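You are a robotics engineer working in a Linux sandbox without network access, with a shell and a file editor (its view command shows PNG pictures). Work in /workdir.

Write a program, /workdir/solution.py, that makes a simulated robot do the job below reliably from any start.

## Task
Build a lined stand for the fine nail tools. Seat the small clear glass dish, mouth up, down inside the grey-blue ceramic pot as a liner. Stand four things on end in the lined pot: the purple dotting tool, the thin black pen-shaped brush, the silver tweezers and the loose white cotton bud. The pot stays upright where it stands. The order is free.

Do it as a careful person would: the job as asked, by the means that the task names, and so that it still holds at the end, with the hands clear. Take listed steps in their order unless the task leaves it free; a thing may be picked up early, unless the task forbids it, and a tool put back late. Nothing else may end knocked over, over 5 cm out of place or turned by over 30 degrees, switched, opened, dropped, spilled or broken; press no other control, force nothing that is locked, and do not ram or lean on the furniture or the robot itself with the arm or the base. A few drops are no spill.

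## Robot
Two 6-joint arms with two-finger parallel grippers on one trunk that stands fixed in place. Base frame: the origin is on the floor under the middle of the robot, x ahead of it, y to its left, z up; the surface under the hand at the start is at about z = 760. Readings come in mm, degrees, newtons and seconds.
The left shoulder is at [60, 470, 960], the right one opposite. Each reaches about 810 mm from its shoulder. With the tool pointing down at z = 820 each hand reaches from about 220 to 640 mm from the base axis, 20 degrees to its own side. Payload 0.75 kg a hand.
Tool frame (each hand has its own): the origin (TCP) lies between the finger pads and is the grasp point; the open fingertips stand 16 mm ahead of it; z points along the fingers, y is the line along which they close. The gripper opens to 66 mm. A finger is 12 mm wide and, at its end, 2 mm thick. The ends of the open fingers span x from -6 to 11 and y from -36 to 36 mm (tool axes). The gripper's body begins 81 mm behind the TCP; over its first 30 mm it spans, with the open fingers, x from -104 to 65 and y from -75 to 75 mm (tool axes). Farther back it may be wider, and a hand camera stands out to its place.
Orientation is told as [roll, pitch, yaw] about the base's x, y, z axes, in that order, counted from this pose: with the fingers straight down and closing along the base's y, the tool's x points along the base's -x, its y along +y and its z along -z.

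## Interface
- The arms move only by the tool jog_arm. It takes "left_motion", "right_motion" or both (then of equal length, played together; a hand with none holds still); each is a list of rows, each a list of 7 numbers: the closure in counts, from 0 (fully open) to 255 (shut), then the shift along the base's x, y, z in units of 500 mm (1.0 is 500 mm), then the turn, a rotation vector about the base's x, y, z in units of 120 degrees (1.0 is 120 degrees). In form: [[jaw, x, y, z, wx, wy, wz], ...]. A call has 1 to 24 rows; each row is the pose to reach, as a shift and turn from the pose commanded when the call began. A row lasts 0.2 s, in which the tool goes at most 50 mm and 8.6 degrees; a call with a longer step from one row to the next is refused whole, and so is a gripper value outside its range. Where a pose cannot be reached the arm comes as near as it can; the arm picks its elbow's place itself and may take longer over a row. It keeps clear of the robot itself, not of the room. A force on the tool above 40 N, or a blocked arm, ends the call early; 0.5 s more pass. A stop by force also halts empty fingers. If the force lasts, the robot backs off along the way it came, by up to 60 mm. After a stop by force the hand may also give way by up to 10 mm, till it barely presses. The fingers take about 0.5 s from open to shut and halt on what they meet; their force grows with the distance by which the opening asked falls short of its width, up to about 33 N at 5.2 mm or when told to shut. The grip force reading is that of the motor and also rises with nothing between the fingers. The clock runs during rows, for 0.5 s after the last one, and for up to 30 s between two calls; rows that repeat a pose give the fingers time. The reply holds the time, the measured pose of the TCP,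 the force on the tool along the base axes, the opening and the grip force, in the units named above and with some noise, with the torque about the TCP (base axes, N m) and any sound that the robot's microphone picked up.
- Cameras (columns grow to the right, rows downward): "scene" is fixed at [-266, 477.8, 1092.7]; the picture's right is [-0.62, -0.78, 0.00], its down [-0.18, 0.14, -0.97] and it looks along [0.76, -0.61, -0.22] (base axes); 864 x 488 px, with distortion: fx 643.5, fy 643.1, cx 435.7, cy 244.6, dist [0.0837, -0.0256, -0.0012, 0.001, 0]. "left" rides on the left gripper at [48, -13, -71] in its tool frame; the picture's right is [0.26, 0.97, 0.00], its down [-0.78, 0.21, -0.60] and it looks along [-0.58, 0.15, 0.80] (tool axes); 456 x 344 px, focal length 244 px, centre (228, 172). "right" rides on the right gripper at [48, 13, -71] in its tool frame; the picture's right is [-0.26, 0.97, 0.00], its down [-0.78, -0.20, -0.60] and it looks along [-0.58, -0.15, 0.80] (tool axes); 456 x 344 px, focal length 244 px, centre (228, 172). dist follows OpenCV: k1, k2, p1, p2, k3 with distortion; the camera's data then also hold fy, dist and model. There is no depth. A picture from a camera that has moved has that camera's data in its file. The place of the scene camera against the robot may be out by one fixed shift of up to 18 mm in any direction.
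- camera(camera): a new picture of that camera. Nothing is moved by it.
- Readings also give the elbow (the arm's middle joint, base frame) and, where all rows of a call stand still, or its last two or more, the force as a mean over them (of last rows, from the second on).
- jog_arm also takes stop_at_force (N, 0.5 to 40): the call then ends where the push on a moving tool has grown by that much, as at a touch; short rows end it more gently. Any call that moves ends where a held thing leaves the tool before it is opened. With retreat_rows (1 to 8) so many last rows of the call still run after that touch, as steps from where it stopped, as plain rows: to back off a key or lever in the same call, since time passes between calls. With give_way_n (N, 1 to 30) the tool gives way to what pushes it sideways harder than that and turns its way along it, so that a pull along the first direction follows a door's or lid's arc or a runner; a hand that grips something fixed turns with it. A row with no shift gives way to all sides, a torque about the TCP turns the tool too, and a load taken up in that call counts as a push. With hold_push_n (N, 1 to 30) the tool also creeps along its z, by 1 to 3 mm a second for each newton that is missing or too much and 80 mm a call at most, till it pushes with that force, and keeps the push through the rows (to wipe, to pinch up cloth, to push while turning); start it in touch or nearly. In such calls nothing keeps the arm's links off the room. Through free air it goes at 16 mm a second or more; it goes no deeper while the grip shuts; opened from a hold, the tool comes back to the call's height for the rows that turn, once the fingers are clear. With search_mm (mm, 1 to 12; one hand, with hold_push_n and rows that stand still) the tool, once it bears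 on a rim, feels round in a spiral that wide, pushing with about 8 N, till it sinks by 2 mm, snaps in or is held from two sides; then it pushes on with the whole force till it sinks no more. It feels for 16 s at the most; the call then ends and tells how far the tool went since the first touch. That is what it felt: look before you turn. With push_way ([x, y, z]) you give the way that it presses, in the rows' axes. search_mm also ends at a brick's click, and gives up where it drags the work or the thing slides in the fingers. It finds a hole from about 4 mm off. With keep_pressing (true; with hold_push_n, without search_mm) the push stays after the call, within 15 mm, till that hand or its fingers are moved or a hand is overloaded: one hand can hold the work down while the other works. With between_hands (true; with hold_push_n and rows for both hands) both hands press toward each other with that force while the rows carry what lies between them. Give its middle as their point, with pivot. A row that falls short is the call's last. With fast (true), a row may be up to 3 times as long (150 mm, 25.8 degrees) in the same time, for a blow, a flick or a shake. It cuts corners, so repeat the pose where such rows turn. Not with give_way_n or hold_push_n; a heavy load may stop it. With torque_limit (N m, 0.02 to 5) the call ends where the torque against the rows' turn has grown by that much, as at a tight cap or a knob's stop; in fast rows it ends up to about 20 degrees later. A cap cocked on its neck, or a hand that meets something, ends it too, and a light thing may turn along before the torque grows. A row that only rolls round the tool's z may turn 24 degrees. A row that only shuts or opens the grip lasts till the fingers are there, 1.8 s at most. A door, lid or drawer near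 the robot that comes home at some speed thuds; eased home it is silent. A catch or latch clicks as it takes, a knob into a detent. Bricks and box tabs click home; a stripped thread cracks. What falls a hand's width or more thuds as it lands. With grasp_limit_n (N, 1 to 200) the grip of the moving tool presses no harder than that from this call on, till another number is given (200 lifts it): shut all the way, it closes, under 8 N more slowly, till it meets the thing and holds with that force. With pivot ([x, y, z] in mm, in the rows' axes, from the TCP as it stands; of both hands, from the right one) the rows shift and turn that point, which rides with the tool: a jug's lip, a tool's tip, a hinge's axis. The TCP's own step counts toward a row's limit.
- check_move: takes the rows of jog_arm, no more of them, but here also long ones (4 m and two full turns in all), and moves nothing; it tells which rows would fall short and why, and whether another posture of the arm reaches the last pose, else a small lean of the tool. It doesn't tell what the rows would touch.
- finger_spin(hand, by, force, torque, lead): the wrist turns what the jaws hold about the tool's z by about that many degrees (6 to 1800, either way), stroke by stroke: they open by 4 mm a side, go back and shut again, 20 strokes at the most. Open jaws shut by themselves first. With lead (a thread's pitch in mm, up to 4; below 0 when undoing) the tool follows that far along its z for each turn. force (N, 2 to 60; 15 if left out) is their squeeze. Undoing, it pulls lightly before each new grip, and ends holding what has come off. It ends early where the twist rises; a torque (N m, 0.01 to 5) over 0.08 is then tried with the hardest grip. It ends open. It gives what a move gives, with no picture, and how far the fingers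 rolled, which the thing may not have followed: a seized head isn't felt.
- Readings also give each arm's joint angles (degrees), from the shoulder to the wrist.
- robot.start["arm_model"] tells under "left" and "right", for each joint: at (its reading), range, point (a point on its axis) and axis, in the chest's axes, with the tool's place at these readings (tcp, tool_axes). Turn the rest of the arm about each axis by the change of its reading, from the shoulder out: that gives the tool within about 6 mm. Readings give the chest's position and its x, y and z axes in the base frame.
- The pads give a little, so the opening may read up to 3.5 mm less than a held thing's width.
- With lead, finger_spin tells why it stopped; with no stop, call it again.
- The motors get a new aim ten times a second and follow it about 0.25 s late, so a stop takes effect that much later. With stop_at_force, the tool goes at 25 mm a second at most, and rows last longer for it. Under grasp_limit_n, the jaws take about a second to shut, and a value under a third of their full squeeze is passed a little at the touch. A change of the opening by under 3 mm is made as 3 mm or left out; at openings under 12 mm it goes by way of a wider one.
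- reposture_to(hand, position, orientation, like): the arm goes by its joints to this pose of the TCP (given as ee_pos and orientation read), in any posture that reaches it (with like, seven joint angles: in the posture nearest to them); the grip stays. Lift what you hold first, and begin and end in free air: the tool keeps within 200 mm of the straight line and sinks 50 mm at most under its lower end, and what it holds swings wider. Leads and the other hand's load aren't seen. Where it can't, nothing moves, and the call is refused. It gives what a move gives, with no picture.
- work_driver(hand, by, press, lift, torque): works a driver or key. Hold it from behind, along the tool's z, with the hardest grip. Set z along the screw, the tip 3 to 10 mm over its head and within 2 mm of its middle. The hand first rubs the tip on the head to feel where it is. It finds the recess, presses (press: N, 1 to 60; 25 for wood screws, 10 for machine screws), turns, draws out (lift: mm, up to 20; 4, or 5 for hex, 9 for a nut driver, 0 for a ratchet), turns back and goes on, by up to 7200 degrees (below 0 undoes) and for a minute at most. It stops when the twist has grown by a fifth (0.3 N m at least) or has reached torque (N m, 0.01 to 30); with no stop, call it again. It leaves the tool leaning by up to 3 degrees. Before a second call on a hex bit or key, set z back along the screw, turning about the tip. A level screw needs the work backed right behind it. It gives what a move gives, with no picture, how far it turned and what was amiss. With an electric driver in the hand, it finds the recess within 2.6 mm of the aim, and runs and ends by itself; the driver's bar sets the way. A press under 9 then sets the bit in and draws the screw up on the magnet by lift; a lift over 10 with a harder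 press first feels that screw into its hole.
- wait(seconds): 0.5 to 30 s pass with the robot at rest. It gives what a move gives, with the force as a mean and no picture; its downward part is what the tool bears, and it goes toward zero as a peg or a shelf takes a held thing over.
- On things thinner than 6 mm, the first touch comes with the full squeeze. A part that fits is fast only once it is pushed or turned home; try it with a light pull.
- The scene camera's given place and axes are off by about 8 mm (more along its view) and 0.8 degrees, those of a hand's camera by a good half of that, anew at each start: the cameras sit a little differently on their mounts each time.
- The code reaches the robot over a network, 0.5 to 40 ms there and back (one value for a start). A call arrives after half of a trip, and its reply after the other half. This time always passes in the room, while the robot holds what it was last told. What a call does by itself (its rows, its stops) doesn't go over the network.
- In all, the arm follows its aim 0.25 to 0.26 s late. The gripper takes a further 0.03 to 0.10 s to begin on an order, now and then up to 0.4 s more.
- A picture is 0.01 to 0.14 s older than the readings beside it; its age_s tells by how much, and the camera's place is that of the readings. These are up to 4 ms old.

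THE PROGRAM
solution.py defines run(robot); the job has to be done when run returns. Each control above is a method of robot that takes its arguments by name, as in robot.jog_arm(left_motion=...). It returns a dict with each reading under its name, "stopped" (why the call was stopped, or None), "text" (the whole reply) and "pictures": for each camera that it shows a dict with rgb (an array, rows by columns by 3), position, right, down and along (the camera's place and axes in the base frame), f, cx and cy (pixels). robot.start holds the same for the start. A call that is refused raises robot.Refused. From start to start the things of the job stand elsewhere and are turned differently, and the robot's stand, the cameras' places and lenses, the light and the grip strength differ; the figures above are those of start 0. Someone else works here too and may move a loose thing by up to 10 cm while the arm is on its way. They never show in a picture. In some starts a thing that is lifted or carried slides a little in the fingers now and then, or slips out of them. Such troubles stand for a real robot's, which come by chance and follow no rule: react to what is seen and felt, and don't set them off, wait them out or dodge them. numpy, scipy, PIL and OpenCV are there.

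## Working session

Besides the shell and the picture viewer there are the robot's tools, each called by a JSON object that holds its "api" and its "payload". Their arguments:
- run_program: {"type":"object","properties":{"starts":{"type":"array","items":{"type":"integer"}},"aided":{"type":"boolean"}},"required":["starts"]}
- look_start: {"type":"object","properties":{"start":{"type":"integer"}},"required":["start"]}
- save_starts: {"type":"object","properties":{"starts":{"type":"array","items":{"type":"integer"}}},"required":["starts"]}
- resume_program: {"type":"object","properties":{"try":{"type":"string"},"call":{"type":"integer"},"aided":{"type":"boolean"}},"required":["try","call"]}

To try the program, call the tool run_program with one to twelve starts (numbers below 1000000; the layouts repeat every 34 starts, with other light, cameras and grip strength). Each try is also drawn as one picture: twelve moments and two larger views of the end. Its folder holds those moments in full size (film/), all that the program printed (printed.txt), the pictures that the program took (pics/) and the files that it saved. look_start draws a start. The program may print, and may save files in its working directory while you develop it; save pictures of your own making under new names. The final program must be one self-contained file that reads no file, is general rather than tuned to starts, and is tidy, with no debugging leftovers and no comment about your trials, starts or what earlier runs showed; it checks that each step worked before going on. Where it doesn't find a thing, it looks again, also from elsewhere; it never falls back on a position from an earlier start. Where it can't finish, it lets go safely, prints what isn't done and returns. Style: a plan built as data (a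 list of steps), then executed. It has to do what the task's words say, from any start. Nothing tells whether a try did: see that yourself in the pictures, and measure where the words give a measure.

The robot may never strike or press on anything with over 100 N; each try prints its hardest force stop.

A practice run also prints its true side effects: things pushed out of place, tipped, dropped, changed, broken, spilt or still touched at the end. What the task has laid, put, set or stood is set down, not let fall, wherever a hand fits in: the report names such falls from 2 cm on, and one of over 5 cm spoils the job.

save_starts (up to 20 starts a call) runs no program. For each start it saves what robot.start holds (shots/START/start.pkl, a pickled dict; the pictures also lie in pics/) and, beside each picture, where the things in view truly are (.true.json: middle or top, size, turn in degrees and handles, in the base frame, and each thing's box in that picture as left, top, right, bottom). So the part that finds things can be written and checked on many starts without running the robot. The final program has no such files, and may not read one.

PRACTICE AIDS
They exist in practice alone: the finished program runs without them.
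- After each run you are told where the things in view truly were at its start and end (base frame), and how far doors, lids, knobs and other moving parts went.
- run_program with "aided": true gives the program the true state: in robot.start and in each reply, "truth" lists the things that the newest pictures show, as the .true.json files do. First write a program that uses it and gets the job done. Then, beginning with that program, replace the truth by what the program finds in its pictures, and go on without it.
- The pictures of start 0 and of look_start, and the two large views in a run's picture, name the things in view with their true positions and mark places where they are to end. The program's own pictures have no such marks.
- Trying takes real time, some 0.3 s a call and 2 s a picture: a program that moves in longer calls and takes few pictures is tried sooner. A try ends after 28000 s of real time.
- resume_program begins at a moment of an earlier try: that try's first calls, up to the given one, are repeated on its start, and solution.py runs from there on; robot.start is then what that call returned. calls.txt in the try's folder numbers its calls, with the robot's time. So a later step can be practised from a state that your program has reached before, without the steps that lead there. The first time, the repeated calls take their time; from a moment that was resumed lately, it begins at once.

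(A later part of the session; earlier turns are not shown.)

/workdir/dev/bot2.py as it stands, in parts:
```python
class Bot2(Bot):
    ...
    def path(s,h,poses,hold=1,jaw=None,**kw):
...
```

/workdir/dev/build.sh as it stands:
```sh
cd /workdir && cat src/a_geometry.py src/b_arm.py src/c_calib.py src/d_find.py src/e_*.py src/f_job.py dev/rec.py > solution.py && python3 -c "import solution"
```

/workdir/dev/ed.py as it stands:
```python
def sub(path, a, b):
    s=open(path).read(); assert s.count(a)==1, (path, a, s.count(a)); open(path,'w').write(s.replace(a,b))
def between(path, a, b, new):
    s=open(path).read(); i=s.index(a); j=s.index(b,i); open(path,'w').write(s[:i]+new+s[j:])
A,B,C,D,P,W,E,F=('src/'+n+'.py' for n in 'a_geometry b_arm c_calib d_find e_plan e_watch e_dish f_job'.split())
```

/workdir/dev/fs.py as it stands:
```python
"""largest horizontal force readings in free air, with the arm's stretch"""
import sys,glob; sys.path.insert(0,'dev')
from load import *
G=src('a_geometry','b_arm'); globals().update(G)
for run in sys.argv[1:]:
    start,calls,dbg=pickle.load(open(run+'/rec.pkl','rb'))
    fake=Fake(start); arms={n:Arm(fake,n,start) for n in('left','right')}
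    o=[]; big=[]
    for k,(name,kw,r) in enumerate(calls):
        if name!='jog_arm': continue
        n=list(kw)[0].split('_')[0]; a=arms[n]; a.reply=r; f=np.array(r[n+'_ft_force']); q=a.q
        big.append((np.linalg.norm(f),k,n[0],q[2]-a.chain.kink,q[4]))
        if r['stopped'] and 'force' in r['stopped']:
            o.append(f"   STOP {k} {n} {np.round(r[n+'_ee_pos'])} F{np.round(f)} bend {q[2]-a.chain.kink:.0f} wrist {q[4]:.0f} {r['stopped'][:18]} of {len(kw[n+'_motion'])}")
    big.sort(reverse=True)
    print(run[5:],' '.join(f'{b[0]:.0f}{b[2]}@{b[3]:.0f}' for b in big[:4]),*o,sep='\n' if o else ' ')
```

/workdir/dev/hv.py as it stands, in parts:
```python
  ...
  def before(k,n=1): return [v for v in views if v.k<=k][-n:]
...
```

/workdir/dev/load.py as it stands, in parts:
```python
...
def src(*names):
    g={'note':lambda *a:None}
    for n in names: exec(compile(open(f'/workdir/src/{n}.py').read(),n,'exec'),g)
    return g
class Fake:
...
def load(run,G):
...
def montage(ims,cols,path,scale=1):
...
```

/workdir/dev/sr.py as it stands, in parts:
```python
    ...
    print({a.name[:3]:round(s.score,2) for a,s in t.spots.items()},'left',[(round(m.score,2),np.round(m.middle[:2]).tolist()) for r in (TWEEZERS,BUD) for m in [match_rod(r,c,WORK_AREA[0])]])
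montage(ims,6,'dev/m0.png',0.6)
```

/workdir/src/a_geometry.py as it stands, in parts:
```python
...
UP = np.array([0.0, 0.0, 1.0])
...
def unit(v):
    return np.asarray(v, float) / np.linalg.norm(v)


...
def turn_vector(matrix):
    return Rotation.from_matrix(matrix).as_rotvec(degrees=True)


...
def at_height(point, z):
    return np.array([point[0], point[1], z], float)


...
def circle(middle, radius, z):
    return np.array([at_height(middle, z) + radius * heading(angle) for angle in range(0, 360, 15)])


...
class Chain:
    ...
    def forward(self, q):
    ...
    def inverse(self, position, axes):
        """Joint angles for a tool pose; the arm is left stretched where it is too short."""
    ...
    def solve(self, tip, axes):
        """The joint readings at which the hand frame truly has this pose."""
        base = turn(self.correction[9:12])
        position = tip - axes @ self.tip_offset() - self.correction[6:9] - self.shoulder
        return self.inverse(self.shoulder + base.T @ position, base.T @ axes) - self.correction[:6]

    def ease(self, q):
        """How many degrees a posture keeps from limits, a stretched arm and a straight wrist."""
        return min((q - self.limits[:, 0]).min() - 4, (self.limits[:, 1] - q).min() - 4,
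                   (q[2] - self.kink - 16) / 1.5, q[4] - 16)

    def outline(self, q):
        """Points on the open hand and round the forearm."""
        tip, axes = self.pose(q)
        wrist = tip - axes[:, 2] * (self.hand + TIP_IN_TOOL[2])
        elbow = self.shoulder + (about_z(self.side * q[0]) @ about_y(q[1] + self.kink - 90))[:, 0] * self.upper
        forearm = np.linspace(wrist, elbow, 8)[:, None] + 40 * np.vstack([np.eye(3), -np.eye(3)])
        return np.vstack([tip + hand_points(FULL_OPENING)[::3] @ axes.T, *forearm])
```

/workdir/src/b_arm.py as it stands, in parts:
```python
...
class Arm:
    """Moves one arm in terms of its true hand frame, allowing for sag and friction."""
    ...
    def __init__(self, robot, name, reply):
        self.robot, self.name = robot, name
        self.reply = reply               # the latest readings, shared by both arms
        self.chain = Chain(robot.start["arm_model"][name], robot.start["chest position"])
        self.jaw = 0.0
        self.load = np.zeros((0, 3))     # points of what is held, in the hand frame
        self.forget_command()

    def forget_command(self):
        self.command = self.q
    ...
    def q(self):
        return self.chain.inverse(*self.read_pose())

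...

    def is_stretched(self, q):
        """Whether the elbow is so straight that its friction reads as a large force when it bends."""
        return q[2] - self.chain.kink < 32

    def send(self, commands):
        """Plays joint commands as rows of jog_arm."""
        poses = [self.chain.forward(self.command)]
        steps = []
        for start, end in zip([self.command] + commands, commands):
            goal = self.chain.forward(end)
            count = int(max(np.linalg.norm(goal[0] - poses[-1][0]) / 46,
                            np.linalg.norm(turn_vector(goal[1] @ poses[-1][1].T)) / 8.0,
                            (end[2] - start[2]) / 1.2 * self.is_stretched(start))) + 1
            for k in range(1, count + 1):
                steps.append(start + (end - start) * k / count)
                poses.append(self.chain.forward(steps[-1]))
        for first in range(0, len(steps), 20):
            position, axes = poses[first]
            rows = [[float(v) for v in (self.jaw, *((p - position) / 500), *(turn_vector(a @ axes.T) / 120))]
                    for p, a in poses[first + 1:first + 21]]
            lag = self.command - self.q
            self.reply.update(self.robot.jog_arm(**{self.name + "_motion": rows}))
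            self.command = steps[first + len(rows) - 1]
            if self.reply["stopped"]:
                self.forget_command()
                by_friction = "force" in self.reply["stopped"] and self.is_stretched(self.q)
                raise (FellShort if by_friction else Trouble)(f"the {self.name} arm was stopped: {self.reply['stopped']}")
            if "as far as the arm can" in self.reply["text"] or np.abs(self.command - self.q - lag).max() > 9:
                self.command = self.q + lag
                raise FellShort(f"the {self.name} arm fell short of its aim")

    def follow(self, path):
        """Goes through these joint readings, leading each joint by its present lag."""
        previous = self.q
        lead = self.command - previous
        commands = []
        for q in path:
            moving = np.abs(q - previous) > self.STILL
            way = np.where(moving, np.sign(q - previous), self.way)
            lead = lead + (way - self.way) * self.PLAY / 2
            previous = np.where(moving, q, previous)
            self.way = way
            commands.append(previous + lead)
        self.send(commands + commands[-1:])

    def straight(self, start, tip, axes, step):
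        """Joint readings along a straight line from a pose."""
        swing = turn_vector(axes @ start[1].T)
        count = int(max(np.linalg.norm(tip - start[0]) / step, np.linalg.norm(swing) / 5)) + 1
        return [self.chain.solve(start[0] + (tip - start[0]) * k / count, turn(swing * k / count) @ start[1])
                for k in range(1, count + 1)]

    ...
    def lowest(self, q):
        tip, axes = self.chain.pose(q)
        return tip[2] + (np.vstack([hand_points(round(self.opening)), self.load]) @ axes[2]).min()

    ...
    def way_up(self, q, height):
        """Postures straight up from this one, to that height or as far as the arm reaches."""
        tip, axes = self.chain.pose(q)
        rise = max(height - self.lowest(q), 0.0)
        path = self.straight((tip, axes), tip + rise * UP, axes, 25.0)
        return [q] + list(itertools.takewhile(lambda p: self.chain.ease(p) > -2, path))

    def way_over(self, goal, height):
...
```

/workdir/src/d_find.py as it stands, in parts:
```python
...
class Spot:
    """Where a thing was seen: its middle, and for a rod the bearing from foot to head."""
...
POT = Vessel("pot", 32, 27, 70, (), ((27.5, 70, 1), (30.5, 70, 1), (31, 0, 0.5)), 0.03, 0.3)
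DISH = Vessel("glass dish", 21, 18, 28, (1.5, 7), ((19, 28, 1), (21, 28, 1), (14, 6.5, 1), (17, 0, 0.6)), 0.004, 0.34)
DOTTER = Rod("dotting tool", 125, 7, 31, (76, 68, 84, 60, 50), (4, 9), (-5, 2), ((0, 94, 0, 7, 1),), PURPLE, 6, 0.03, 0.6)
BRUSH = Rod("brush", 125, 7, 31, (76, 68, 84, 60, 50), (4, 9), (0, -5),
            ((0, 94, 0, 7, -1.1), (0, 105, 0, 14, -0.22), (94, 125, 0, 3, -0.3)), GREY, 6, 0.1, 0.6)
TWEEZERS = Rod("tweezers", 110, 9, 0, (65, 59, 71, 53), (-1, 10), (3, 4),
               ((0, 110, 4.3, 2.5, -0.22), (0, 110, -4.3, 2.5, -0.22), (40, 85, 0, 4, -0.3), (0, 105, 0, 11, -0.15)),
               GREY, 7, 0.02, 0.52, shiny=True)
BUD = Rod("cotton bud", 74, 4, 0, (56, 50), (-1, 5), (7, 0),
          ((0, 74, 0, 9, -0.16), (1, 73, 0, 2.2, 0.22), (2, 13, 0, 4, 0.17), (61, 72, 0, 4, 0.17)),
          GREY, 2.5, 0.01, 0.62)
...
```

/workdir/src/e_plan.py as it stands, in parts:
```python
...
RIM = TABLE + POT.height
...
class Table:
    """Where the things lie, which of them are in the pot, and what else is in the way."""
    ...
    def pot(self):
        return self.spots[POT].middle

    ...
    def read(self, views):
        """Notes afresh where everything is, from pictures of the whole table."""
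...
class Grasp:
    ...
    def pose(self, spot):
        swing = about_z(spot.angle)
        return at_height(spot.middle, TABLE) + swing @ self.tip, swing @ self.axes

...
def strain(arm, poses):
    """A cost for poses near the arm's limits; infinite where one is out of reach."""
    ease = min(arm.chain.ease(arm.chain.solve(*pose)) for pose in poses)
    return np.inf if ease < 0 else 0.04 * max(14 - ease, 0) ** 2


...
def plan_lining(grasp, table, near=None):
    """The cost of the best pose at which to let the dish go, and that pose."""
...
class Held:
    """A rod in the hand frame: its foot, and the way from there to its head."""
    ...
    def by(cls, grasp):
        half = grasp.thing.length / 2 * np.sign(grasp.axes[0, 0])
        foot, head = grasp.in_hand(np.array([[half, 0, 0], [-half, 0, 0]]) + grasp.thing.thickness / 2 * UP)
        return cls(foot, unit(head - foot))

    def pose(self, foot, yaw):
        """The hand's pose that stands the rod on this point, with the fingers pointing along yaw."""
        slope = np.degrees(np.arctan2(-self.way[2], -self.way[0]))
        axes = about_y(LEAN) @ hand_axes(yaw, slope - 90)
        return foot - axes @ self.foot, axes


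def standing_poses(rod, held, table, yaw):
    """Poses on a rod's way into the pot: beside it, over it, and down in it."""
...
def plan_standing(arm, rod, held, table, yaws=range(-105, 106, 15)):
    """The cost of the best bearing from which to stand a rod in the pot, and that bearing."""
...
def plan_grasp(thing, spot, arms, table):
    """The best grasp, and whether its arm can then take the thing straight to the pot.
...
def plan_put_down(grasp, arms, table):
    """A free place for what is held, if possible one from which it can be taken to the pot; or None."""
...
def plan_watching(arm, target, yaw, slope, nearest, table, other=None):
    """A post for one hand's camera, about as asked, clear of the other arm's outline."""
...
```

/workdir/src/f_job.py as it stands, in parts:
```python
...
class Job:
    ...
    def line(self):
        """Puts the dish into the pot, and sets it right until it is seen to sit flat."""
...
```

```bash
cd /workdir && python3 dev/fs.py runs/016_start47 runs/017_start47 runs/017_start50 runs/012_start4 | cut -c1-170 | head -60; python3 dev/fs.py runs/01[345]_* | cut -c1-120
```

```text
016_start47
37r@18 36r@26 34r@24 34l@29
   STOP 125 right [500. -29. 868.] F[-23. -27.  -2.] bend 26 wrist 75 stopped in row 6 ( of 13
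   STOP 191 right [498.  65. 887.] F[ -8. -11.  -1.] bend 24 wrist 55 stopped in row 4 ( of 4
   STOP 193 right [487.  60. 898.] F[-21. -26.  -2.] bend 23 wrist 60 stopped in row 6 ( of 20
   STOP 194 right [479.  56. 898.] F[-21. -27.  -4.] bend 24 wrist 62 stopped in row 6 ( of 20
   STOP 195 right [470.  50. 891.] F[-1. -1.  3.] bend 27 wrist 63 stopped in row 6 ( of 20
017_start47
38r@19 37r@20 37r@23 36r@21
   STOP 155 right [502.  67. 878.] F[ -8. -12.  -1.] bend 22 wrist 55 stopped in row 6 ( of 8
   STOP 156 right [497.  68. 881.] F[-23. -29.  -3.] bend 23 wrist 55 stopped in row 8 ( of 11
   STOP 158 right [487.  65. 891.] F[-18. -23.  -4.] bend 21 wrist 60 stopped in row 8 ( of 20
   STOP 159 right [484.  62. 896.] F[12. 17.  3.] bend 19 wrist 63 stopped in row 7 ( of 20
   STOP 160 right [471.  58. 895.] F[-6. -7. -0.] bend 20 wrist 66 stopped in row 10  of 20
   STOP 161 right [463.  55. 892.] F[2. 4. 1.] bend 19 wrist 69 stopped in row 8 ( of 20
   STOP 162 right [459.  51. 895.] F[-2. -2.  1.] bend 18 wrist 72 stopped in row 7 ( of 20
   STOP 163 right [454.  48. 883.] F[4. 3. 1.] bend 18 wrist 73 stopped in row 7 ( of 20
   STOP 164 right [442.  44. 893.] F[-14. -20.  -1.] bend 18 wrist 77 stopped in row 10  of 20
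   STOP 165 right [437.  40. 886.] F[-19. -29.  -4.] bend 19 wrist 78 stopped in row 7 ( of 20
   STOP 166 right [433.  36. 883.] F[-20. -28.  -4.] bend 19 wrist 79 stopped in row 7 ( of 20
   STOP 167 right [427.  32. 883.] F[-18. -26.  -4.] bend 19 wrist 81 stopped in row 8 ( of 20
   STOP 168 right [422.  30. 884.] F[-14. -22.  -2.] bend 19 wrist 83 stopped in row 7 ( of 20
   STOP 169 right [417.  27. 884.] F[-16. -24.  -4.] bend 18 wrist 85 stopped in row 8 ( of 20
   STOP 170 right [412.  25. 887.] F[-17. -27.  -3.] bend 18 wrist 87 stopped in row 10  of 20
   STOP 171 right [408.  22. 878.] F[-14. -22.  -3.] bend 20 wrist 86 stopped in row 8 ( of 20
   STOP 172 right [405.  20. 884.] F[-18. -30.  -4.] bend 18 wrist 89 stopped in row 7 ( of 20
   STOP 173 right [402.  18. 880.] F[-1. -3.  0.] bend 18 wrist 90 stopped in row 8 ( of 20
   STOP 174 right [397.  17. 883.] F[-4. -7.  0.] bend 18 wrist 91 stopped in row 9 ( of 20
   STOP 175 right [394.  14. 881.] F[ -6. -10.  -1.] bend 20 wrist 91 stopped in row 7 ( of 20
   STOP 176 right [391.  12. 881.] F[-17. -29.  -5.] bend 20 wrist 92 stopped in row 7 ( of 20
   STOP 177 right [387.  11. 883.] F[-17. -29.  -5.] bend 20 wrist 92 stopped in row 9 ( of 20
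   STOP 178 right [386.  10. 885.] F[-19. -32.  -4.] bend 20 wrist 93 stopped in row 8 ( of 20
   STOP 179 right [384.   8. 882.] F[-18. -31.  -4.] bend 21 wrist 93 stopped in row 8 ( of 20
   STOP 180 right [382.   6. 882.] F[10. 18.  3.] bend 21 wrist 93 stopped in row 6 ( of 20
   STOP 181 right [381.   5. 891.] F[ -8. -14.  -1.] bend 21 wrist 95 stopped in row 8 ( of 20
   STOP 182 right [378.   0. 878.] F[-16. -27.  -5.] bend 25 wrist 93 stopped in row 6 ( of 20
   STOP 183 right [377.  -1. 882.] F[-15. -26.  -5.] bend 23 wrist 94 stopped in row 7 ( of 20
017_start50
35l@27 35l@30 35r@27 35l@34
   STOP 184 left [442. -59. 895.] F[-23.  27.  -4.] bend 27 wrist 66 stopped in row 7 ( of 20
   STOP 185 left [440. -51. 883.] F[-22.  27.  -3.] bend 30 wrist 66 stopped in row 7 ( of 20
012_start4
37r@21 37r@24 36r@24 35r@23
   STOP 84 right [552.  -5. 883.] F[-14. -13.  -3.] bend 26 wrist 59 stopped in row 2 ( of 2
013_start16 34r@33 34l@33 33r@33 32r@47
013_start17 31r@32 31r@33 30r@33 30r@32
013_start18 34l@30 34l@29 32l@29 32r@30
013_start20 36r@25 34r@28 34r@29 33l@30
013_start21 33r@33 32l@43 31l@44 31r@33
013_start22
33l@41 33l@30 33l@31 33l@30
   STOP 224 left [511. 105. 814.] F[-4.  2.  1.] bend 50 wrist 60 stopped in row 3 ( of 3
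013_start23
32l@44 30l@28 29l@26 29l@29
   STOP 180 left [486.  49. 845.] F[-1.  1.  2.] bend 44 wrist 64 stopped in row 5 ( of 9
013_start24 28l@33 28r@32 28l@34 28l@35
014_start22 35l@29 33l@31 32l@36 31l@39
014_start23 31l@42 30r@33 30l@41 29l@36
014_start25 33r@32 30r@32 30l@44 30l@33
014_start27 31r@32 29r@32 29l@32 29l@38
014_start28 33l@43 32l@33 31l@34 30l@34
014_start30 33l@33 31l@35 31r@32 31l@33
014_start32 36r@22 36r@24 35r@21 32l@33
014_start9 34r@33 34r@31 34r@32 33r@33
015_start34 34l@34 31l@34 31r@32 30l@37
015_start35 34l@37 34l@30 32l@33 31l@33
015_start36 30l@41 30l@41 29l@33 29l@51
015_start37 34l@35 32l@33 30l@48 30l@43
015_start38 37r@25 32r@33 31r@33 29l@33
015_start39 32l@34 29r@32 28l@34 27l@47
015_start40 33l@33 33l@32 32l@32 31r@32
015_start41 31l@33 31l@38 29l@41 29l@39
015_start46 40l@26 35l@24 34l@20 34l@19
015_start9 32r@34 31l@22 31l@23 31r@34
```

```bash
cd /workdir && cat dev/load.py && cat > dev/tq.py <<'EOF'
"""joint torques from the force readings against the lag of command"""
import sys,glob; sys.path.insert(0,'dev')
from load import *
G=src('a_geometry','b_arm'); globals().update(G)
def jac(ch,q):
    p,a=ch.forward(q); J=[]
    for e in np.eye(6):
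        p2,a2=ch.forward(q+1e-3*e); J.append(np.r_[(p2-p)/1000,np.radians(turn_vector(a2@a.T))]/np.radians(1e-3))
    return np.array(J)
for run in sys.argv[1:]:
    start,calls,dbg=pickle.load(open(run+'/rec.pkl','rb'))
    fake=Fake(start); arms={n:Arm(fake,n,start) for n in('left','right')}
    for n,a in arms.items():
        rows=[]; a.reply=start; prev=a.q
        for k,(name,kw,r) in enumerate(calls):
            if name!='jog_arm' or n+'_motion' not in kw: continue
            a.reply=r; q=a.q
            t=jac(a.chain,q)@np.r_[r[n+'_ft_force'],r[n+'_wrist_torque']]
            rows.append((k,*t,q[2]-a.chain.kink,*(q-prev)[1:3],np.linalg.norm(r[n+'_ft_force']))); prev=q
        R=np.array(rows)
        print(run[5:],n,'up',a.chain.upper.round(),'fore',a.chain.fore.round(),'hand',a.chain.hand.round())
        for j in range(5): print('   joint',j,np.percentile(R[:,1+j],[2,10,30,50,70,90,98]).round(2))
        if '-v' in sys.argv[0:1]: print(R.round(1))
EOF
python3 dev/tq.py runs/017_start47 runs/015_start46 runs/015_start36
```

```text
"""offline helpers"""
import pickle,glob,sys,os
import numpy as np, cv2
def src(*names):
    g={'note':lambda *a:None}
    for n in names: exec(compile(open(f'/workdir/src/{n}.py').read(),n,'exec'),g)
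    return g
class Fake:
    def __init__(s,start): s.start=start
def load(run,G):
    start,calls,dbg=pickle.load(open(f'{run}/rec.pkl','rb'))
    fake=Fake(start)
    arms={n:G['Arm'](fake,n,start) for n in ('left','right')}
    views=[];last=start
    for k,(name,kw,r) in enumerate(calls):
        if name=='camera':
            a=arms[kw['camera']]; a.reply=last
            fake.camera=lambda camera,r=r:r
            v=a.look(); v.truth={t['name']:t for t in r.get('truth',[])}; v.name=a.name; v.k=k
            v.qs={}
            for n,b in arms.items():
                b.reply=last; v.qs[n]=(b.q,b.opening)
            views.append(v)
        elif 'left_ee_pos' in r: last=r
    if dbg and 'chains' in dbg:
        for a,(c,m,t) in zip(arms.values(),dbg['chains']):
            a.chain.correction=c; a.chain.tip_in_camera=t
        for v in views: v.place()
    return arms,views,dbg,calls,start
def truth(views):
    T={}
    for v in views:
        for k,t in v.truth.items(): T.setdefault(k,t)
    return T
def montage(ims,cols,path,scale=1):
    h=max(i.shape[0] for i in ims); w=max(i.shape[1] for i in ims)
    rows=(len(ims)+cols-1)//cols
    M=np.zeros((rows*h,cols*w,3),np.uint8)
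    for k,i in enumerate(ims):
        if i.ndim==2: i=np.dstack([i]*3)
        M[k//cols*h:k//cols*h+i.shape[0],k%cols*w:k%cols*w+i.shape[1]]=i
    if scale!=1: M=cv2.resize(M,None,fx=scale,fy=scale,interpolation=cv2.INTER_AREA if scale<1 else cv2.INTER_CUBIC)
    cv2.imwrite(path,M[...,::-1])
def ring(c,r,z,n=60):
    a=np.linspace(0,2*np.pi,n); return np.c_[c[0]+r*np.cos(a),c[1]+r*np.sin(a),np.full(n,z)]
def draw(im,v,pts,col,z=1,dots=False):
    p=(v.project(np.asarray(pts,float))+0.5)*z-0.5
    if dots:
        for x in p: cv2.circle(im,tuple(np.round(x*16).astype(int)),16,col,-1,cv2.LINE_AA,4)
    else: cv2.polylines(im,[np.round(p*16).astype(np.int32)],False,col,1,cv2.LINE_AA,4)
017_start47 left up 306.0 fore 300.0 hand 200.0
   joint 0 [-1.37 -0.48 -0.15  0.14  0.42  1.03  1.82]
   joint 1 [-4.24 -2.91 -1.03  0.05  1.44  3.2   4.51]
   joint 2 [-6.32 -4.52 -2.69  0.57  4.44  6.09  7.4 ]
   joint 3 [-0.9  -0.44 -0.16 -0.04  0.09  0.32  0.83]
   joint 4 [-4.76 -3.15 -0.64  0.32  2.94  4.14  5.87]
017_start47 right up 306.0 fore 300.0 hand 200.0
   joint 0 [-1.44 -0.91 -0.27  0.06  0.37  1.1   2.04]
   joint 1 [-4.09 -2.62 -0.4   0.94  2.14  4.07  4.95]
   joint 2 [-6.57 -4.81 -2.09  3.27  5.6   7.    7.77]
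   joint 3 [-0.72 -0.39 -0.18 -0.04  0.12  0.33  0.68]
   joint 4 [-4.97 -3.44 -0.7   1.89  3.68  5.55  6.47]
015_start46 left up 306.0 fore 300.0 hand 200.0
   joint 0 [-2.46 -1.   -0.16  0.25  0.67  1.46  2.69]
   joint 1 [-6.24 -3.18 -1.75 -0.27  1.88  3.76  4.62]
   joint 2 [-7.41 -5.33 -2.94  0.54  3.7   6.56  7.45]
   joint 3 [-0.95 -0.6  -0.25 -0.07  0.12  0.39  1.12]
   joint 4 [-5.79 -3.75 -0.97  0.31  2.08  5.2   5.92]
015_start46 right up 306.0 fore 300.0 hand 200.0
   joint 0 [-0.69 -0.45  0.    0.13  0.42  2.08  2.92]
   joint 1 [-3.43 -2.45 -0.21  0.54  1.33  1.99  3.63]
   joint 2 [-4.93 -3.84 -2.22  2.86  4.26  5.36  6.17]
   joint 3 [-0.66 -0.51 -0.25 -0.07  0.06  0.23  0.33]
   joint 4 [-4.07 -2.63 -0.66  1.74  3.04  4.62  5.23]
015_start36 left up 306.0 fore 300.0 hand 200.0
   joint 0 [-2.55 -0.96 -0.22  0.07  0.45  1.09  2.02]
   joint 1 [-3.55 -3.08 -1.83 -0.1   0.91  3.37  4.62]
   joint 2 [-6.18 -4.4  -2.47 -0.29  2.67  5.13  6.77]
   joint 3 [-0.92 -0.69 -0.3  -0.07  0.1   0.41  1.22]
   joint 4 [-5.19 -3.16 -0.86 -0.01  1.54  3.35  5.14]
015_start36 right up 306.0 fore 300.0 hand 200.0
   joint 0 [-1.78 -0.67 -0.06  0.26  0.56  1.71  2.11]
   joint 1 [-3.54 -2.41 -0.24  0.52  1.45  2.54  4.54]
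   joint 2 [-4.94 -3.85 -1.76  1.17  4.4   5.2   5.9 ]
   joint 3 [-0.47 -0.38 -0.25 -0.13  0.02  0.25  0.37]
   joint 4 [-4.09 -2.64 -0.7   0.48  3.08  4.34  4.98]
```

```bash
cd /workdir && cat > dev/tq.py <<'EOF'
"""joint torques from the force readings"""
import sys,glob; sys.path.insert(0,'dev')
from load import *
import matplotlib; matplotlib.use('Agg'); import matplotlib.pyplot as plt
G=src('a_geometry','b_arm'); globals().update(G)
def wr(ch,q):
    p,a=ch.forward(q); return p-a[:,2]*ch.hand
def jac(ch,q):
    return np.array([(wr(ch,q+1e-3*e)-wr(ch,q))/1000/np.radians(1e-3) for e in np.eye(6)[:3]])
fig,ax=plt.subplots(len(sys.argv)-1,4,figsize=(16,4*(len(sys.argv)-1)),squeeze=False)
for i,run in enumerate(sys.argv[1:]):
    start,calls,dbg=pickle.load(open(run+'/rec.pkl','rb'))
    fake=Fake(start); arms={n:Arm(fake,n,start) for n in('left','right')}
    for j,(n,a) in enumerate(arms.items()):
        rows=[]; a.reply=start; prev=a.q
        for k,(name,kw,r) in enumerate(calls):
            if name!='jog_arm' or n+'_motion' not in kw: continue
            a.reply=r; q=a.q
            t=jac(a.chain,q)@np.array(r[n+'_ft_force'])
            rows.append((k,*t,q[2]-a.chain.kink,*(q-prev)[1:3],np.linalg.norm(r[n+'_ft_force']))); prev=q
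        R=np.array(rows)
        s=ax[i,2*j].scatter(R[:,2],R[:,3],c=R[:,4],cmap='jet',vmin=15,vmax=100,s=12); ax[i,2*j].set_title(f'{run[5:]} {n} t1 vs t2'); ax[i,2*j].grid()
        ax[i,2*j+1].scatter(R[:,4],R[:,7],c=np.sign(R[:,3]),cmap='coolwarm',s=12); ax[i,2*j+1].grid()
plt.tight_layout(); plt.savefig('dev/m0.png',dpi=70)
EOF
python3 dev/tq.py runs/017_start47 runs/015_start46 runs/015_start36
```

```text
Traceback (most recent call last):
  File "/workdir/dev/tq.py", line 4, in <module>
    import matplotlib; matplotlib.use('Agg'); import matplotlib.pyplot as plt
    ^^^^^^^^^^^^^^^^^
ModuleNotFoundError: No module named 'matplotlib'
```

```bash
cd /workdir && cat > dev/tq.py <<'EOF'
"""joint torques from the force readings"""
import sys,glob; sys.path.insert(0,'dev')
from load import *
G=src('a_geometry','b_arm'); globals().update(G)
def wr(ch,q):
    p,a=ch.forward(q); return p-a[:,2]*ch.hand
def jac(ch,q):
    return np.array([(wr(ch,q+1e-3*e)-wr(ch,q))/1000/np.radians(1e-3) for e in np.eye(6)[:3]])
def plot(x,y,c,xr,yr,title):
    im=np.full((300,300,3),255,np.uint8)
    f=lambda x,y:(int((x-xr[0])/(xr[1]-xr[0])*300),int(300-(y-yr[0])/(yr[1]-yr[0])*300))
    for g in np.arange(xr[0],xr[1],xr[2]): cv2.line(im,f(g,yr[0]),f(g,yr[1]),(220,)*3 if g else (0,)*3)
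    for g in np.arange(yr[0],yr[1],yr[2]): cv2.line(im,f(xr[0],g),f(xr[1],g),(220,)*3 if g else (0,)*3)
    col=cv2.applyColorMap(np.uint8(np.clip(c,0,1)*255)[:,None],cv2.COLORMAP_JET)[:,0,::-1]
    for a,b,k in zip(x,y,col): cv2.circle(im,f(a,b),2,k.tolist(),-1)
    cv2.putText(im,title,(3,12),0,0.4,(0,0,0)); return im
ims=[]
for i,run in enumerate(sys.argv[1:]):
    start,calls,dbg=pickle.load(open(run+'/rec.pkl','rb'))
    fake=Fake(start); arms={n:Arm(fake,n,start) for n in('left','right')}
    for j,(n,a) in enumerate(arms.items()):
        rows=[]; a.reply=start; prev=a.q
        for k,(name,kw,r) in enumerate(calls):
            if name!='jog_arm' or n+'_motion' not in kw: continue
            a.reply=r; q=a.q
            t=jac(a.chain,q)@np.array(r[n+'_ft_force'])
            rows.append((k,*t,q[2]-a.chain.kink,*(q-prev)[1:3],np.linalg.norm(r[n+'_ft_force']))); prev=q
        R=np.array(rows)
        ims.append(plot(R[:,2],R[:,3],(R[:,4]-15)/85,(-6,6,1),(-6,6,1),f'{run[5:]} {n} t1,t2'))
        ims.append(plot(R[:,4],R[:,7],R[:,3]>0,(0,120,10),(0,45,10),'bend,F'))
montage(ims,4,'dev/m0.png')
EOF
python3 dev/tq.py runs/017_start47 runs/015_start46 runs/015_start36
```

```text
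(no output)
```

View /workdir/dev/m0.png

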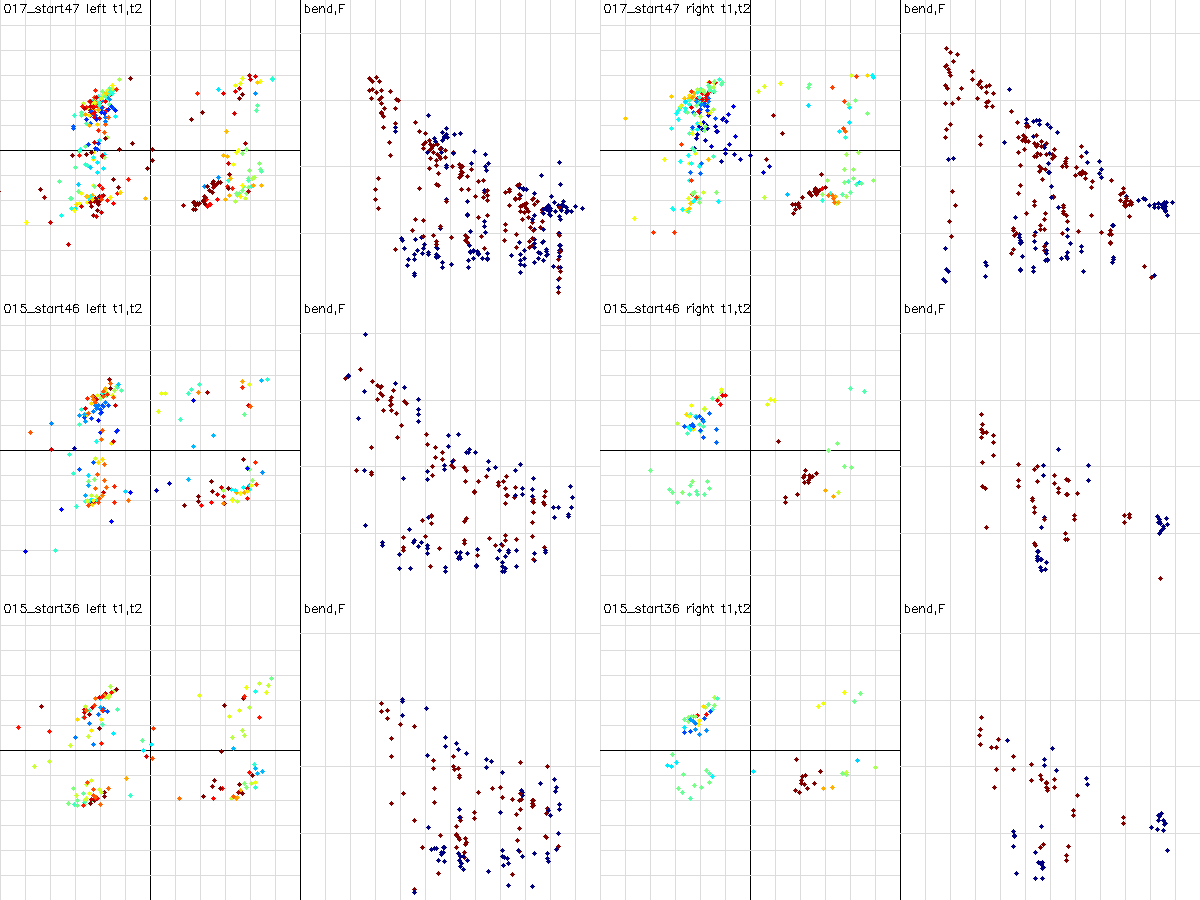

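```bash
cd /workdir && cp -r src /tmp/src_before_stretch && python3 - <<'EOF'
exec(open('dev/ed.py').read())
sub(A,'''    def ease(self, q):
        """How many degrees a posture keeps from limits, a stretched arm and a straight wrist."""
        return min((q - self.limits[:, 0]).min() - 4, (self.limits[:, 1] - q).min() - 4,
                   (q[2] - self.kink - 16) / 1.5, q[4] - 16)
''','''    def with_arm_at(self, q, shoulder, elbow):
        """The posture with other angles at shoulder and elbow, and the tool turned as before."""
        axes = self.forward(q)[1]
        position, swung = self.forward(np.r_[q[0], shoulder, elbow, q[3:]])
        return self.inverse(position + (axes - swung)[:, 2] * self.hand, axes)

    def stretch(self, q):
        """By how many degrees the elbow is so straight that the joints' friction reads as a large force."""
        return max(self.kink + 33 - q[2], 0)

    def ease(self, q):
        """How many degrees a posture keeps from limits, a straight arm and a straight wrist."""
        return min((q - self.limits[:, 0]).min() - 4, (self.limits[:, 1] - q).min() - 4,
                   (q[2] - self.kink - 16) / 1.5, q[4] - 16)
''')
between(B,'    def is_stretched','    def send','')
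sub(B,'''            count = int(max(np.linalg.norm(goal[0] - poses[-1][0]) / 46,
                            np.linalg.norm(turn_vector(goal[1] @ poses[-1][1].T)) / 8.0,
                            (end[2] - start[2]) / 1.2 * self.is_stretched(start))) + 1
''','''            count = int(max(np.linalg.norm(goal[0] - poses[-1][0]) / 46,
                            np.linalg.norm(turn_vector(goal[1] @ poses[-1][1].T)) / 8.0,
                            (end[2] - start[2]) / 1.2 * (self.chain.stretch(start) > 0))) + 1
''')
sub(B,'''                by_friction = "force" in self.reply["stopped"] and self.is_stretched(self.q)
''','''                by_friction = "force" in self.reply["stopped"] and self.chain.stretch(self.q) > 0
                self.rough |= by_friction
''')
sub(B,'''        self.forget_command()

    def forget_command''','''        self.rough = False               # whether its own friction has stopped it
        self.forget_command()

    def forget_command''')
sub(B,'''    def follow(self, path):
''','''    def by_turns(self, path):
        """The path, with shoulder and elbow never working against each other's friction at full stretch."""
        for start, end in zip([self.q] + path, path):
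            both = np.minimum(start, end)[1:3]
            change = (end - start)[1:3]
            if self.chain.stretch(np.minimum(start, end)) and change.min() < 0.1 and change.max() > -0.1:
                yield self.chain.with_arm_at(end, *both - 0.15)
                yield self.chain.with_arm_at(end, *both)
            yield end

    def follow(self, path):
''')
sub(B,'        for q in path:\n            moving','        for q in self.by_turns(path) if self.rough else path:\n            moving')
sub(B,'''        """Postures straight up from this one, to that height or as far as the arm reaches."""
        tip, axes = self.chain.pose(q)
        rise = max(height - self.lowest(q), 0.0)
        path = self.straight((tip, axes), tip + rise * UP, axes, 25.0)
        return [q] + list(itertools.takewhile(lambda p: self.chain.ease(p) > -2, path))
''','''        """Postures straight up from this one, to that height or as far as the arm reaches with ease."""
        tip, axes = self.chain.pose(q)
        rise = max(height - self.lowest(q), 0.0)
        path = self.straight((tip, axes), tip + rise * UP, axes, 25.0)
        return [q] + list(itertools.takewhile(
            lambda p: self.chain.ease(p) > -2 and (self.lowest(p) < RIM + 20 or not self.chain.stretch(p)), path))
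''')
sub(P,'''    ease = min(arm.chain.ease(arm.chain.solve(*pose)) for pose in poses)
    return np.inf if ease < 0 else 0.04 * max(14 - ease, 0) ** 2
''','''    postures = [arm.chain.solve(*pose) for pose in poses]
    ease, stretch = min(map(arm.chain.ease, postures)), max(map(arm.chain.stretch, postures))
    return np.inf if ease < 0 else 0.04 * max(14 - ease, 0) ** 2 + 0.7 * stretch
''')
EOF
cat > dev/plans2.py <<'EOF'
"""plan all grasps on the true layouts, telling the least bend"""
import sys,time,json; sys.path.insert(0,'dev')
from load import *
G=src('a_geometry','b_arm','c_calib','d_find','e_plan'); globals().update({k:v for k,v in G.items() if k[0]!='_'})
TN={POT:'tool pot',DISH:'glass dish',DOTTER:'dotting tool',BRUSH:'clean-up brush',TWEEZERS:'decal tweezers',BUD:'cotton bud'}
arms,views,dbg,calls,start=load('runs/005_start0',G); arms=list(arms.values())
for a in arms: a.chain.correction*=0
def bend(a,P): return min(a.chain.solve(*p)[2]-a.chain.kink for p in P)
for s in map(int,sys.argv[1:]):
    T={}
    for c in ['scene','left','right']:
        for t in json.load(open(f'shots/{s}/pics/000_{c}.true.json'))['things']: T.setdefault(t['name'],t)
    tb=Table(); tb.front=T["cotton bud"]["centre"][0]-110 if "cotton bud" in T else 280; tb.to_clutter=np.full((800,420),50.)
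    for k,n in TN.items():
        if n in T: tb.spots[k]=Spot(np.array(T[n]['centre']),0 if isinstance(k,Vessel) else T[n]['yaw'] if k is TWEEZERS else 90,1)
    out=[]
    for k in (DISH,BUD,TWEEZERS,BRUSH,DOTTER):
      if k not in tb.spots: continue
      try:
        sp=tb.spots.pop(k)
        g,direct=plan_grasp(k,sp,arms,tb)
        o=f"{k.name[:2]} {g.arm.name[0]}{g.cost:.0f} b{bend(g.arm,[g.pose(sp)]):.0f}"
        if not direct:
            tb.moves[k]+=1; sp=plan_put_down(g,arms,tb); g,direct=plan_grasp(k,sp,arms,tb); o+=f' RELAY {g.arm.name[0]}{"" if direct else " NO"}'
        other=arms[g.arm is arms[0]]
        if direct and k is not DISH:
            h=Held.by(g); yaw=plan_standing(g.arm,k,h,tb)[1]; P=standing_poses(k,h,tb,yaw)
            ol=np.vstack([g.arm.chain.outline(g.arm.chain.solve(*p)) for p in P])
            tg=at_height(tb.pot,RIM+45); w=plan_watching(other,tg,yaw-90*g.arm.chain.side,30,220,tb,ol)
            o+=f',{bend(g.arm,P):.0f},{bend(other,[w]):.0f}'
        elif direct:
            tip,axes=plan_lining(g,tb)[1]; above=at_height(tip,RIM+52); beside=above+90*unit(at_height(g.arm.chain.shoulder-above,0))
            tilt=np.degrees(np.arccos((axes@g.axes.T)[2,2]))
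            o+=f',{bend(g.arm,[(tip,axes),(above,axes)]):.0f} t{tilt:.0f}'
      except Trouble as e: o+=' !!'+str(e)
      out.append(o); tb.inside.append(k)
    print(s,tb.pot[:2].round(),'|'.join(out))
EOF
nproc; (for r in "0 1 2 3 4 5 6 7 8" "9 10 11 12 13 14 15 16" "17 18 19 20 21 22 23 24 25" "26 27 28 29 30 31 32 33"; do OMP_NUM_THREADS=1 python3 dev/plans2.py $r & done; wait) | sort -n
```

```text
2
0 [449.  83.] gl l11 b33,52 t26|co l0 b74,102,74|tw r0 b79,44,98|br l0 b109,68,34|do l0 b99,95,60
1 [440. 104.] gl l0 b61,41 t26|co l0 b74,107,69|tw r1 b107,58,100|br l0 b109,75,47|do l0 b99,101,58
2 [503. 107.] gl l0 b60,47 t26|co l0 b64,94,59|tw r0 b56,38,86|br l0 b99,65,44|do l0 b88,82,39
3 [493.  74.] gl l12 b37,47 t30|co l0 b48,92,71|tw r1 b52,59,86|br l0 b92,57,54|do l0 b81,87,48
4 [554. -11.] gl r0 b81,26 t36|co r0 b69,69,76|tw r1 b112,56,63|br l0 b72,49,41|do l0 b57,52,41
5 [408.  45.] gl l0 b65,60 t26|co r0 b67,85,97|tw r3 b43,69,88|br l0 b109,61,59|do l0 b99,92,77
6 [445. 115.] gl l20 b29,55 t30|co l0 b74,107,65|tw r0 b73,48,100|br l0 b109,77,42|do l0 b99,102,54
7 [457. 115.] gl l0 b50,43 t26|co l0 b74,105,63|tw r0 b94,46,97|br l0 b109,75,37|do l0 b99,101,50
8 [433. 133.] gl l20 b30,53 t30|co l0 b74,112,60|tw r0 b105,43,104|br l0 b109,83,43|do l3 b100,107,53
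9 [447. 147.] gl l0 b58,41 t26|co l0 b74,110,54|tw r0 b84,45,113|br l0 b109,85,54|do l4 b100,107,44
10 [447. 148.] gl l0 b48,41 t26|co l0 b74,110,53|tw r0 b81,44,114|br l0 b109,85,53|do l3 b103,96,49
11 [445. 162.] gl l0 b53,53 t26|co l0 b74,112,48|tw r0 b74,39,116|br l0 b109,89,51|do l7 b102,105,46
12 [513. 101.] gl r0 b48 RELAY l,46 t30|co l0 b48,91,60|tw l6 b37,88,55|br l0 b92,62,41|do l0 b81,79,49
13 [500.  61.] gl r0 b51 RELAY l,38 t26|co l0 b76,89,73|tw r0 b83,42,85|br l0 b105,51,54|do l0 b95,83,48
14 [445. 109.] gl l0 b58,40 t26|co l0 b74,107,67|tw r0 b90,51,100|br l0 b109,76,44|do l0 b99,101,55
15 [457. 131.] gl l0 b60,39 t26|co l0 b74,107,58|tw r0 b57,39,98|br l0 b109,80,54|do l0 b99,104,45
16 [502.  63.] gl l13 b36,41 t30|co l0 b48,88,72|tw r0 b92,41,85|br l0 b92,51,53|do l0 b81,83,47
17 [461.  91.] gl l6 b41,42 t26|co l0 b74,101,70|tw r0 b84,55,95|br l0 b109,68,41|do l0 b99,95,55
18 [464.   5.] gl r0 b73,34 t26|co l0 b74,87,91|tw r0 b53,53,71|br l0 b109,58,72|do l0 b99,75,70
19 [484. -18.] gl r0 b75,36 t26|co r0 b70,87,86|tw r0 b89,57,62|br l0 b92,45,69|do l0 b81,65,67
20 [501.   3.] gl r0 b64,29 t30|co r0 b81,80,88|tw r0 b83,63,79|br l0 b83,50,61|do l0 b71,68,59
21 [488.  72.] gl l4 b34,43 t26|co l0 b48,93,72|tw r0 b53,40,89|br l0 b92,57,56|do l0 b81,87,50
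22 [493. 105.] gl l11 b33,42 t26|co l0 b48,96,62|tw r5 b54,42,88|br l0 b92,67,48|do l5 b88,93,39
23 [503.  53.] gl l11 b38,39 t30|co l0 b48,87,75|tw r0 b53,45,84|br l0 b92,47,54|do l0 b81,80,49
24 [433. 113.] gl l0 b56,41 t26|co l0 b74,109,67|tw r0 b72,52,102|br l0 b109,78,33|do l0 b99,103,58
25 [462. 109.] gl l0 b57,39 t26|co l0 b74,103,65|tw r0 b99,47,96|br l0 b109,73,36|do l0 b99,99,50
26 [451.  90.] gl l3 b36,60 t26|co r0 b61,66,103|tw r0 b77,57,97|br l0 b92,69,46|do l4 b83,100,58
27 [514.  60.] gl r0 b56 RELAY l,37 t26|co l0 b48,85,71|tw r2 b91,65,97|br l0 b92,47,49|do l0 b81,80,43
28 [467. 112.] gl l4 b35,38 t26|co l0 b74,102,63|tw r5 b71,45,95|br l0 b109,73,55|do l0 b99,98,47
29 [486. 106.] gl r0 b60 RELAY l,60 t26|co l0 b48,98,62|tw r0 b71,43,90|br l0 b92,68,50|do l10 b90,99,42
30 [498. 139.] gl l0 b49,56 t26|co l0 b76,98,49|tw r2 b85,45,111|br l0 b105,75,37|do l0 b95,90,46
31 [415.  17.] gl r0 b54,37 t26|co l26 b74,99,93|tw l0 b85,85,80|br l0 b109,50,61|do l0 b99,85,80
32 [514.  26.] gl r0 b66,27 t36|co l0 b48,80,80|tw r0 b65,53,78|br l0 b92,55,53|do l0 b81,72,50
33 [453. 144.] gl l0 b48,40 t26|co l0 b60,109,54|tw r0 b69,44,112|br l0 b101,83,53|do l4 b93,110,43
```

```bash
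cd /workdir && sed -i 's/+ 0.7 \* stretch/+ 0.0 * stretch/' src/e_plan.py && (for r in "3 4 6 8 12 13" "16 20 23 27 29 32"; do OMP_NUM_THREADS=1 python3 dev/plans2.py $r & done; wait) | sort -n | cut -c1-50; sed -i 's/+ 0.0 \* stretch/+ 0.7 * stretch/' src/e_plan.py; python3 dev/sm.py runs/012_start4 runs/015_start38 runs/014_start32 runs/013_start20 | grep -E "gla|start"; grep -h "RIGHT" runs/*/log.txt | wc -l;  grep -l "RIGHT" runs/*/log.txt
```

```text
3 [493.  74.] gl l13 b34,43 t30|co l0 b48,92,71|tw
4 [554. -11.] gl r0 b81,26 t36|co r0 b69,69,76|tw 
6 [445. 115.] gl l14 b29,55 t30|co l0 b74,107,65|t
8 [433. 133.] gl l15 b28,58 t30|co l0 b74,112,60|t
12 [513. 101.] gl r0 b48 RELAY l,42 t26|co l0 b48,
13 [500.  61.] gl r0 b49,26 t40|co l0 b76,89,73|tw
16 [502.  63.] gl l12 b36,41 t30|co l0 b48,88,72|t
20 [501.   3.] gl r0 b64,29 t30|co r0 b81,80,88|tw
23 [503.  53.] gl l11 b38,39 t30|co l0 b48,87,75|t
27 [514.  60.] gl r0 b56 RELAY l,36 t26|co l0 b48,
29 [486. 106.] gl r0 b60 RELAY l,50 t26|co l0 b48,
32 [514.  26.] gl r0 b66,27 t36|co l0 b48,80,80|tw
012_start4 sv .49,.49,.94,.87,.86,.78 
  #62 gla R0 s0.50/1 d0.5,0.6,F5 g3.9 p0/0.39 pi0,0,-1,-1/0.49 <<Trouble: the right arm was stopped: stopped in row 2 (right hand): the force on the tool p>> put 
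  #97 gla R0 s0.51/5 d0.7,1.1,F5 g3.9 p1/0.39 pi0,1,-1,-3/0.48 in1.6,-2.6@-19 li0.40,0.56,0° 
015_start38 sv .51,.54,.93,.87,.85,.80 
  #62 gla R0 s0.55/0 d0.4,-0.2,F5 g3.5 p1/0.33 pi-3,-1,0,0/0.45 in0.8,-0.1@-19 li0.48,0.62,0° 
014_start32 sv .49,.50,.95,.87,.85,.84 
  #62 gla R0 s0.58/1 d0.8,-0.2,F4 g4.0 p1/0.31 pi0,-1,0,0/0.36 in2.2,-1.5@-18 li0.46,0.63,0° 
013_start20 sv .53,.49,.94,.88,.85,.77 
  #62 gla R0 s0.52/0 d1.6,-0.2,F5 g3.9 p1/0.36 pi-6,1,-1,2/0.28 in0.9,-0.1@-24 li0.48,0.54,0° 
1
runs/011_start6/log.txt
```

```bash
cd /workdir && sh dev/build.sh && sed -i 's/+ 0.7 \* stretch/+ 0.0 * stretch/' solution.py && grep -n "stretch" solution.py
```

```text
146:        """Joint angles for a tool pose; the arm is left stretched where it is too short."""
198:    def stretch(self, q):
330:                            (end[2] - start[2]) / 1.2 * (self.chain.stretch(start) > 0))) + 1
343:                by_friction = "force" in self.reply["stopped"] and self.chain.stretch(self.q) > 0
351:        """The path, with shoulder and elbow never working against each other's friction at full stretch."""
355:            if self.chain.stretch(np.minimum(start, end)) and change.min() < 0.1 and change.max() > -0.1:
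424:            lambda p: self.chain.ease(p) > -2 and (self.lowest(p) < RIM + 20 or not self.chain.stretch(p)), path))
1022:    ease, stretch = min(map(arm.chain.ease, postures)), max(map(arm.chain.stretch, postures))
1023:    return np.inf if ease < 0 else 0.04 * max(14 - ease, 0) ** 2 + 0.0 * stretch
```

{"api": "run_program", "payload": {"starts": [47,4], "aided": true}}

```text
start 47: the program ran to its end; ended at 438 s after 261 calls; force stops 3, the hardest at 40 N; side effects: none; picture: runs/018_start47/film.png
truly, at the start (base frame, mm): glass dish middle [495.0, -67.0, 774.0], turned -17.0 degrees; tool pot middle [500.0, 61.0, 795.0], turned 111.0 degrees; dotting tool middle [433.0, 207.0, 764.0], turned -90.0 degrees; clean-up brush middle [390.0, 217.0, 764.0], turned -90.0 degrees; decal tweezers middle [420.0, -170.0, 765.0], turned -68.0 degrees; cotton bud middle [390.0, 60.0, 762.0], turned 0.0 degrees; tweezers arm middle [422.0, -162.0, 764.0], turned to -0.0 degrees (shut 0.0, open 4.0); polish brush cap middle [605.0, -105.0, 798.0], turned -115.0 degrees; polish brush cap middle [615.0, -165.0, 798.0], turned -101.0 degrees; polish brush cap middle [620.0, -230.0, 798.0], turned -59.0 degrees; blue stamping polish middle [605.0, -105.0, 783.0], turned -115.0 degrees; white stamping polish middle [615.0, -165.0, 783.0], turned -101.0 degrees; silver stamping polish middle [605.0, -15.0, 785.0], turned -80.0 degrees; practice nail on the grey stand middle [583.0, 265.0, 778.0], turned -78.0 degrees; gel polish bottle middle [620.0, -230.0, 783.0], turned -59.0 degrees; polish brush cap middle [675.0, -110.0, 798.0], turned -87.0 degrees
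truly, at the end (base frame, mm): tool pot middle [498.0, 59.0, 795.0], turned 111.0 degrees; dotting tool middle [513.0, 62.0, 833.0], turned -7.0 degrees; clean-up brush middle [514.0, 41.0, 831.0], turned 20.0 degrees; decal tweezers middle [519.0, 51.0, 821.0], turned -50.0 degrees; cotton bud middle [503.0, 43.0, 806.0], turned -48.0 degrees; polish brush cap middle [620.0, -230.0, 798.0], turned -59.0 degrees
truly, parts that move: tweezers arm turns from 0 (shut) to 4 (open) degrees: -0 at the start, -0 to 4.2 on the way, -0 at the end; jelly stamper head slides from 0 (shut) to 4 (open) mm: -0 at the start, -0 to -0 on the way, -0 at the end
Done: the lined pot holds all four things.

start 4: the program ran to its end; ended at 460 s after 272 calls; force stops 1, the hardest at 40 N; side effects: none; picture: runs/018_start4/film.png
truly, at the start (base frame, mm): glass dish middle [433.0, -162.0, 774.0], turned 62.0 degrees; tool pot middle [554.0, -11.0, 795.0], turned -150.0 degrees; dotting tool middle [483.0, 57.0, 764.0], turned -90.0 degrees; clean-up brush middle [440.0, 68.0, 764.0], turned -90.0 degrees; decal tweezers middle [339.0, -190.0, 765.0], turned -94.0 degrees; cotton bud middle [440.0, -90.0, 762.0], turned 0.0 degrees; tweezers arm middle [344.0, -184.0, 764.0], turned to -0.0 degrees (shut 0.0, open 4.0)
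truly, at the end (base frame, mm): tool pot middle [554.0, -11.0, 795.0], turned -150.0 degrees; dotting tool middle [571.0, -14.0, 831.0], turned -19.0 degrees; clean-up brush middle [575.0, -20.0, 830.0], turned -14.0 degrees; cotton bud middle [571.0, -20.0, 808.0], turned 67.0 degrees; polish brush cap middle [670.0, -380.0, 798.0], turned -59.0 degrees; polish brush cap middle [665.0, -315.0, 798.0], turned -101.0 degrees; polish brush cap middle [655.0, -255.0, 798.0], turned -115.0 degrees; gel polish bottle middle [670.0, -380.0, 783.0], turned -59.0 degrees
truly, parts that move: tweezers arm turns from 0 (shut) to 4 (open) degrees: -0 at the start, -0 to 4.2 on the way, -0 at the end; jelly stamper head slides from 0 (shut) to 4 (open) mm: -0 at the start, -0 to -0 on the way, -0 at the end; dispenser lid turns from 0 (shut) to 125 (open) degrees: 0 at the start, 0 to 0 on the way, 0 at the end
Done: the lined pot holds all four things.
```

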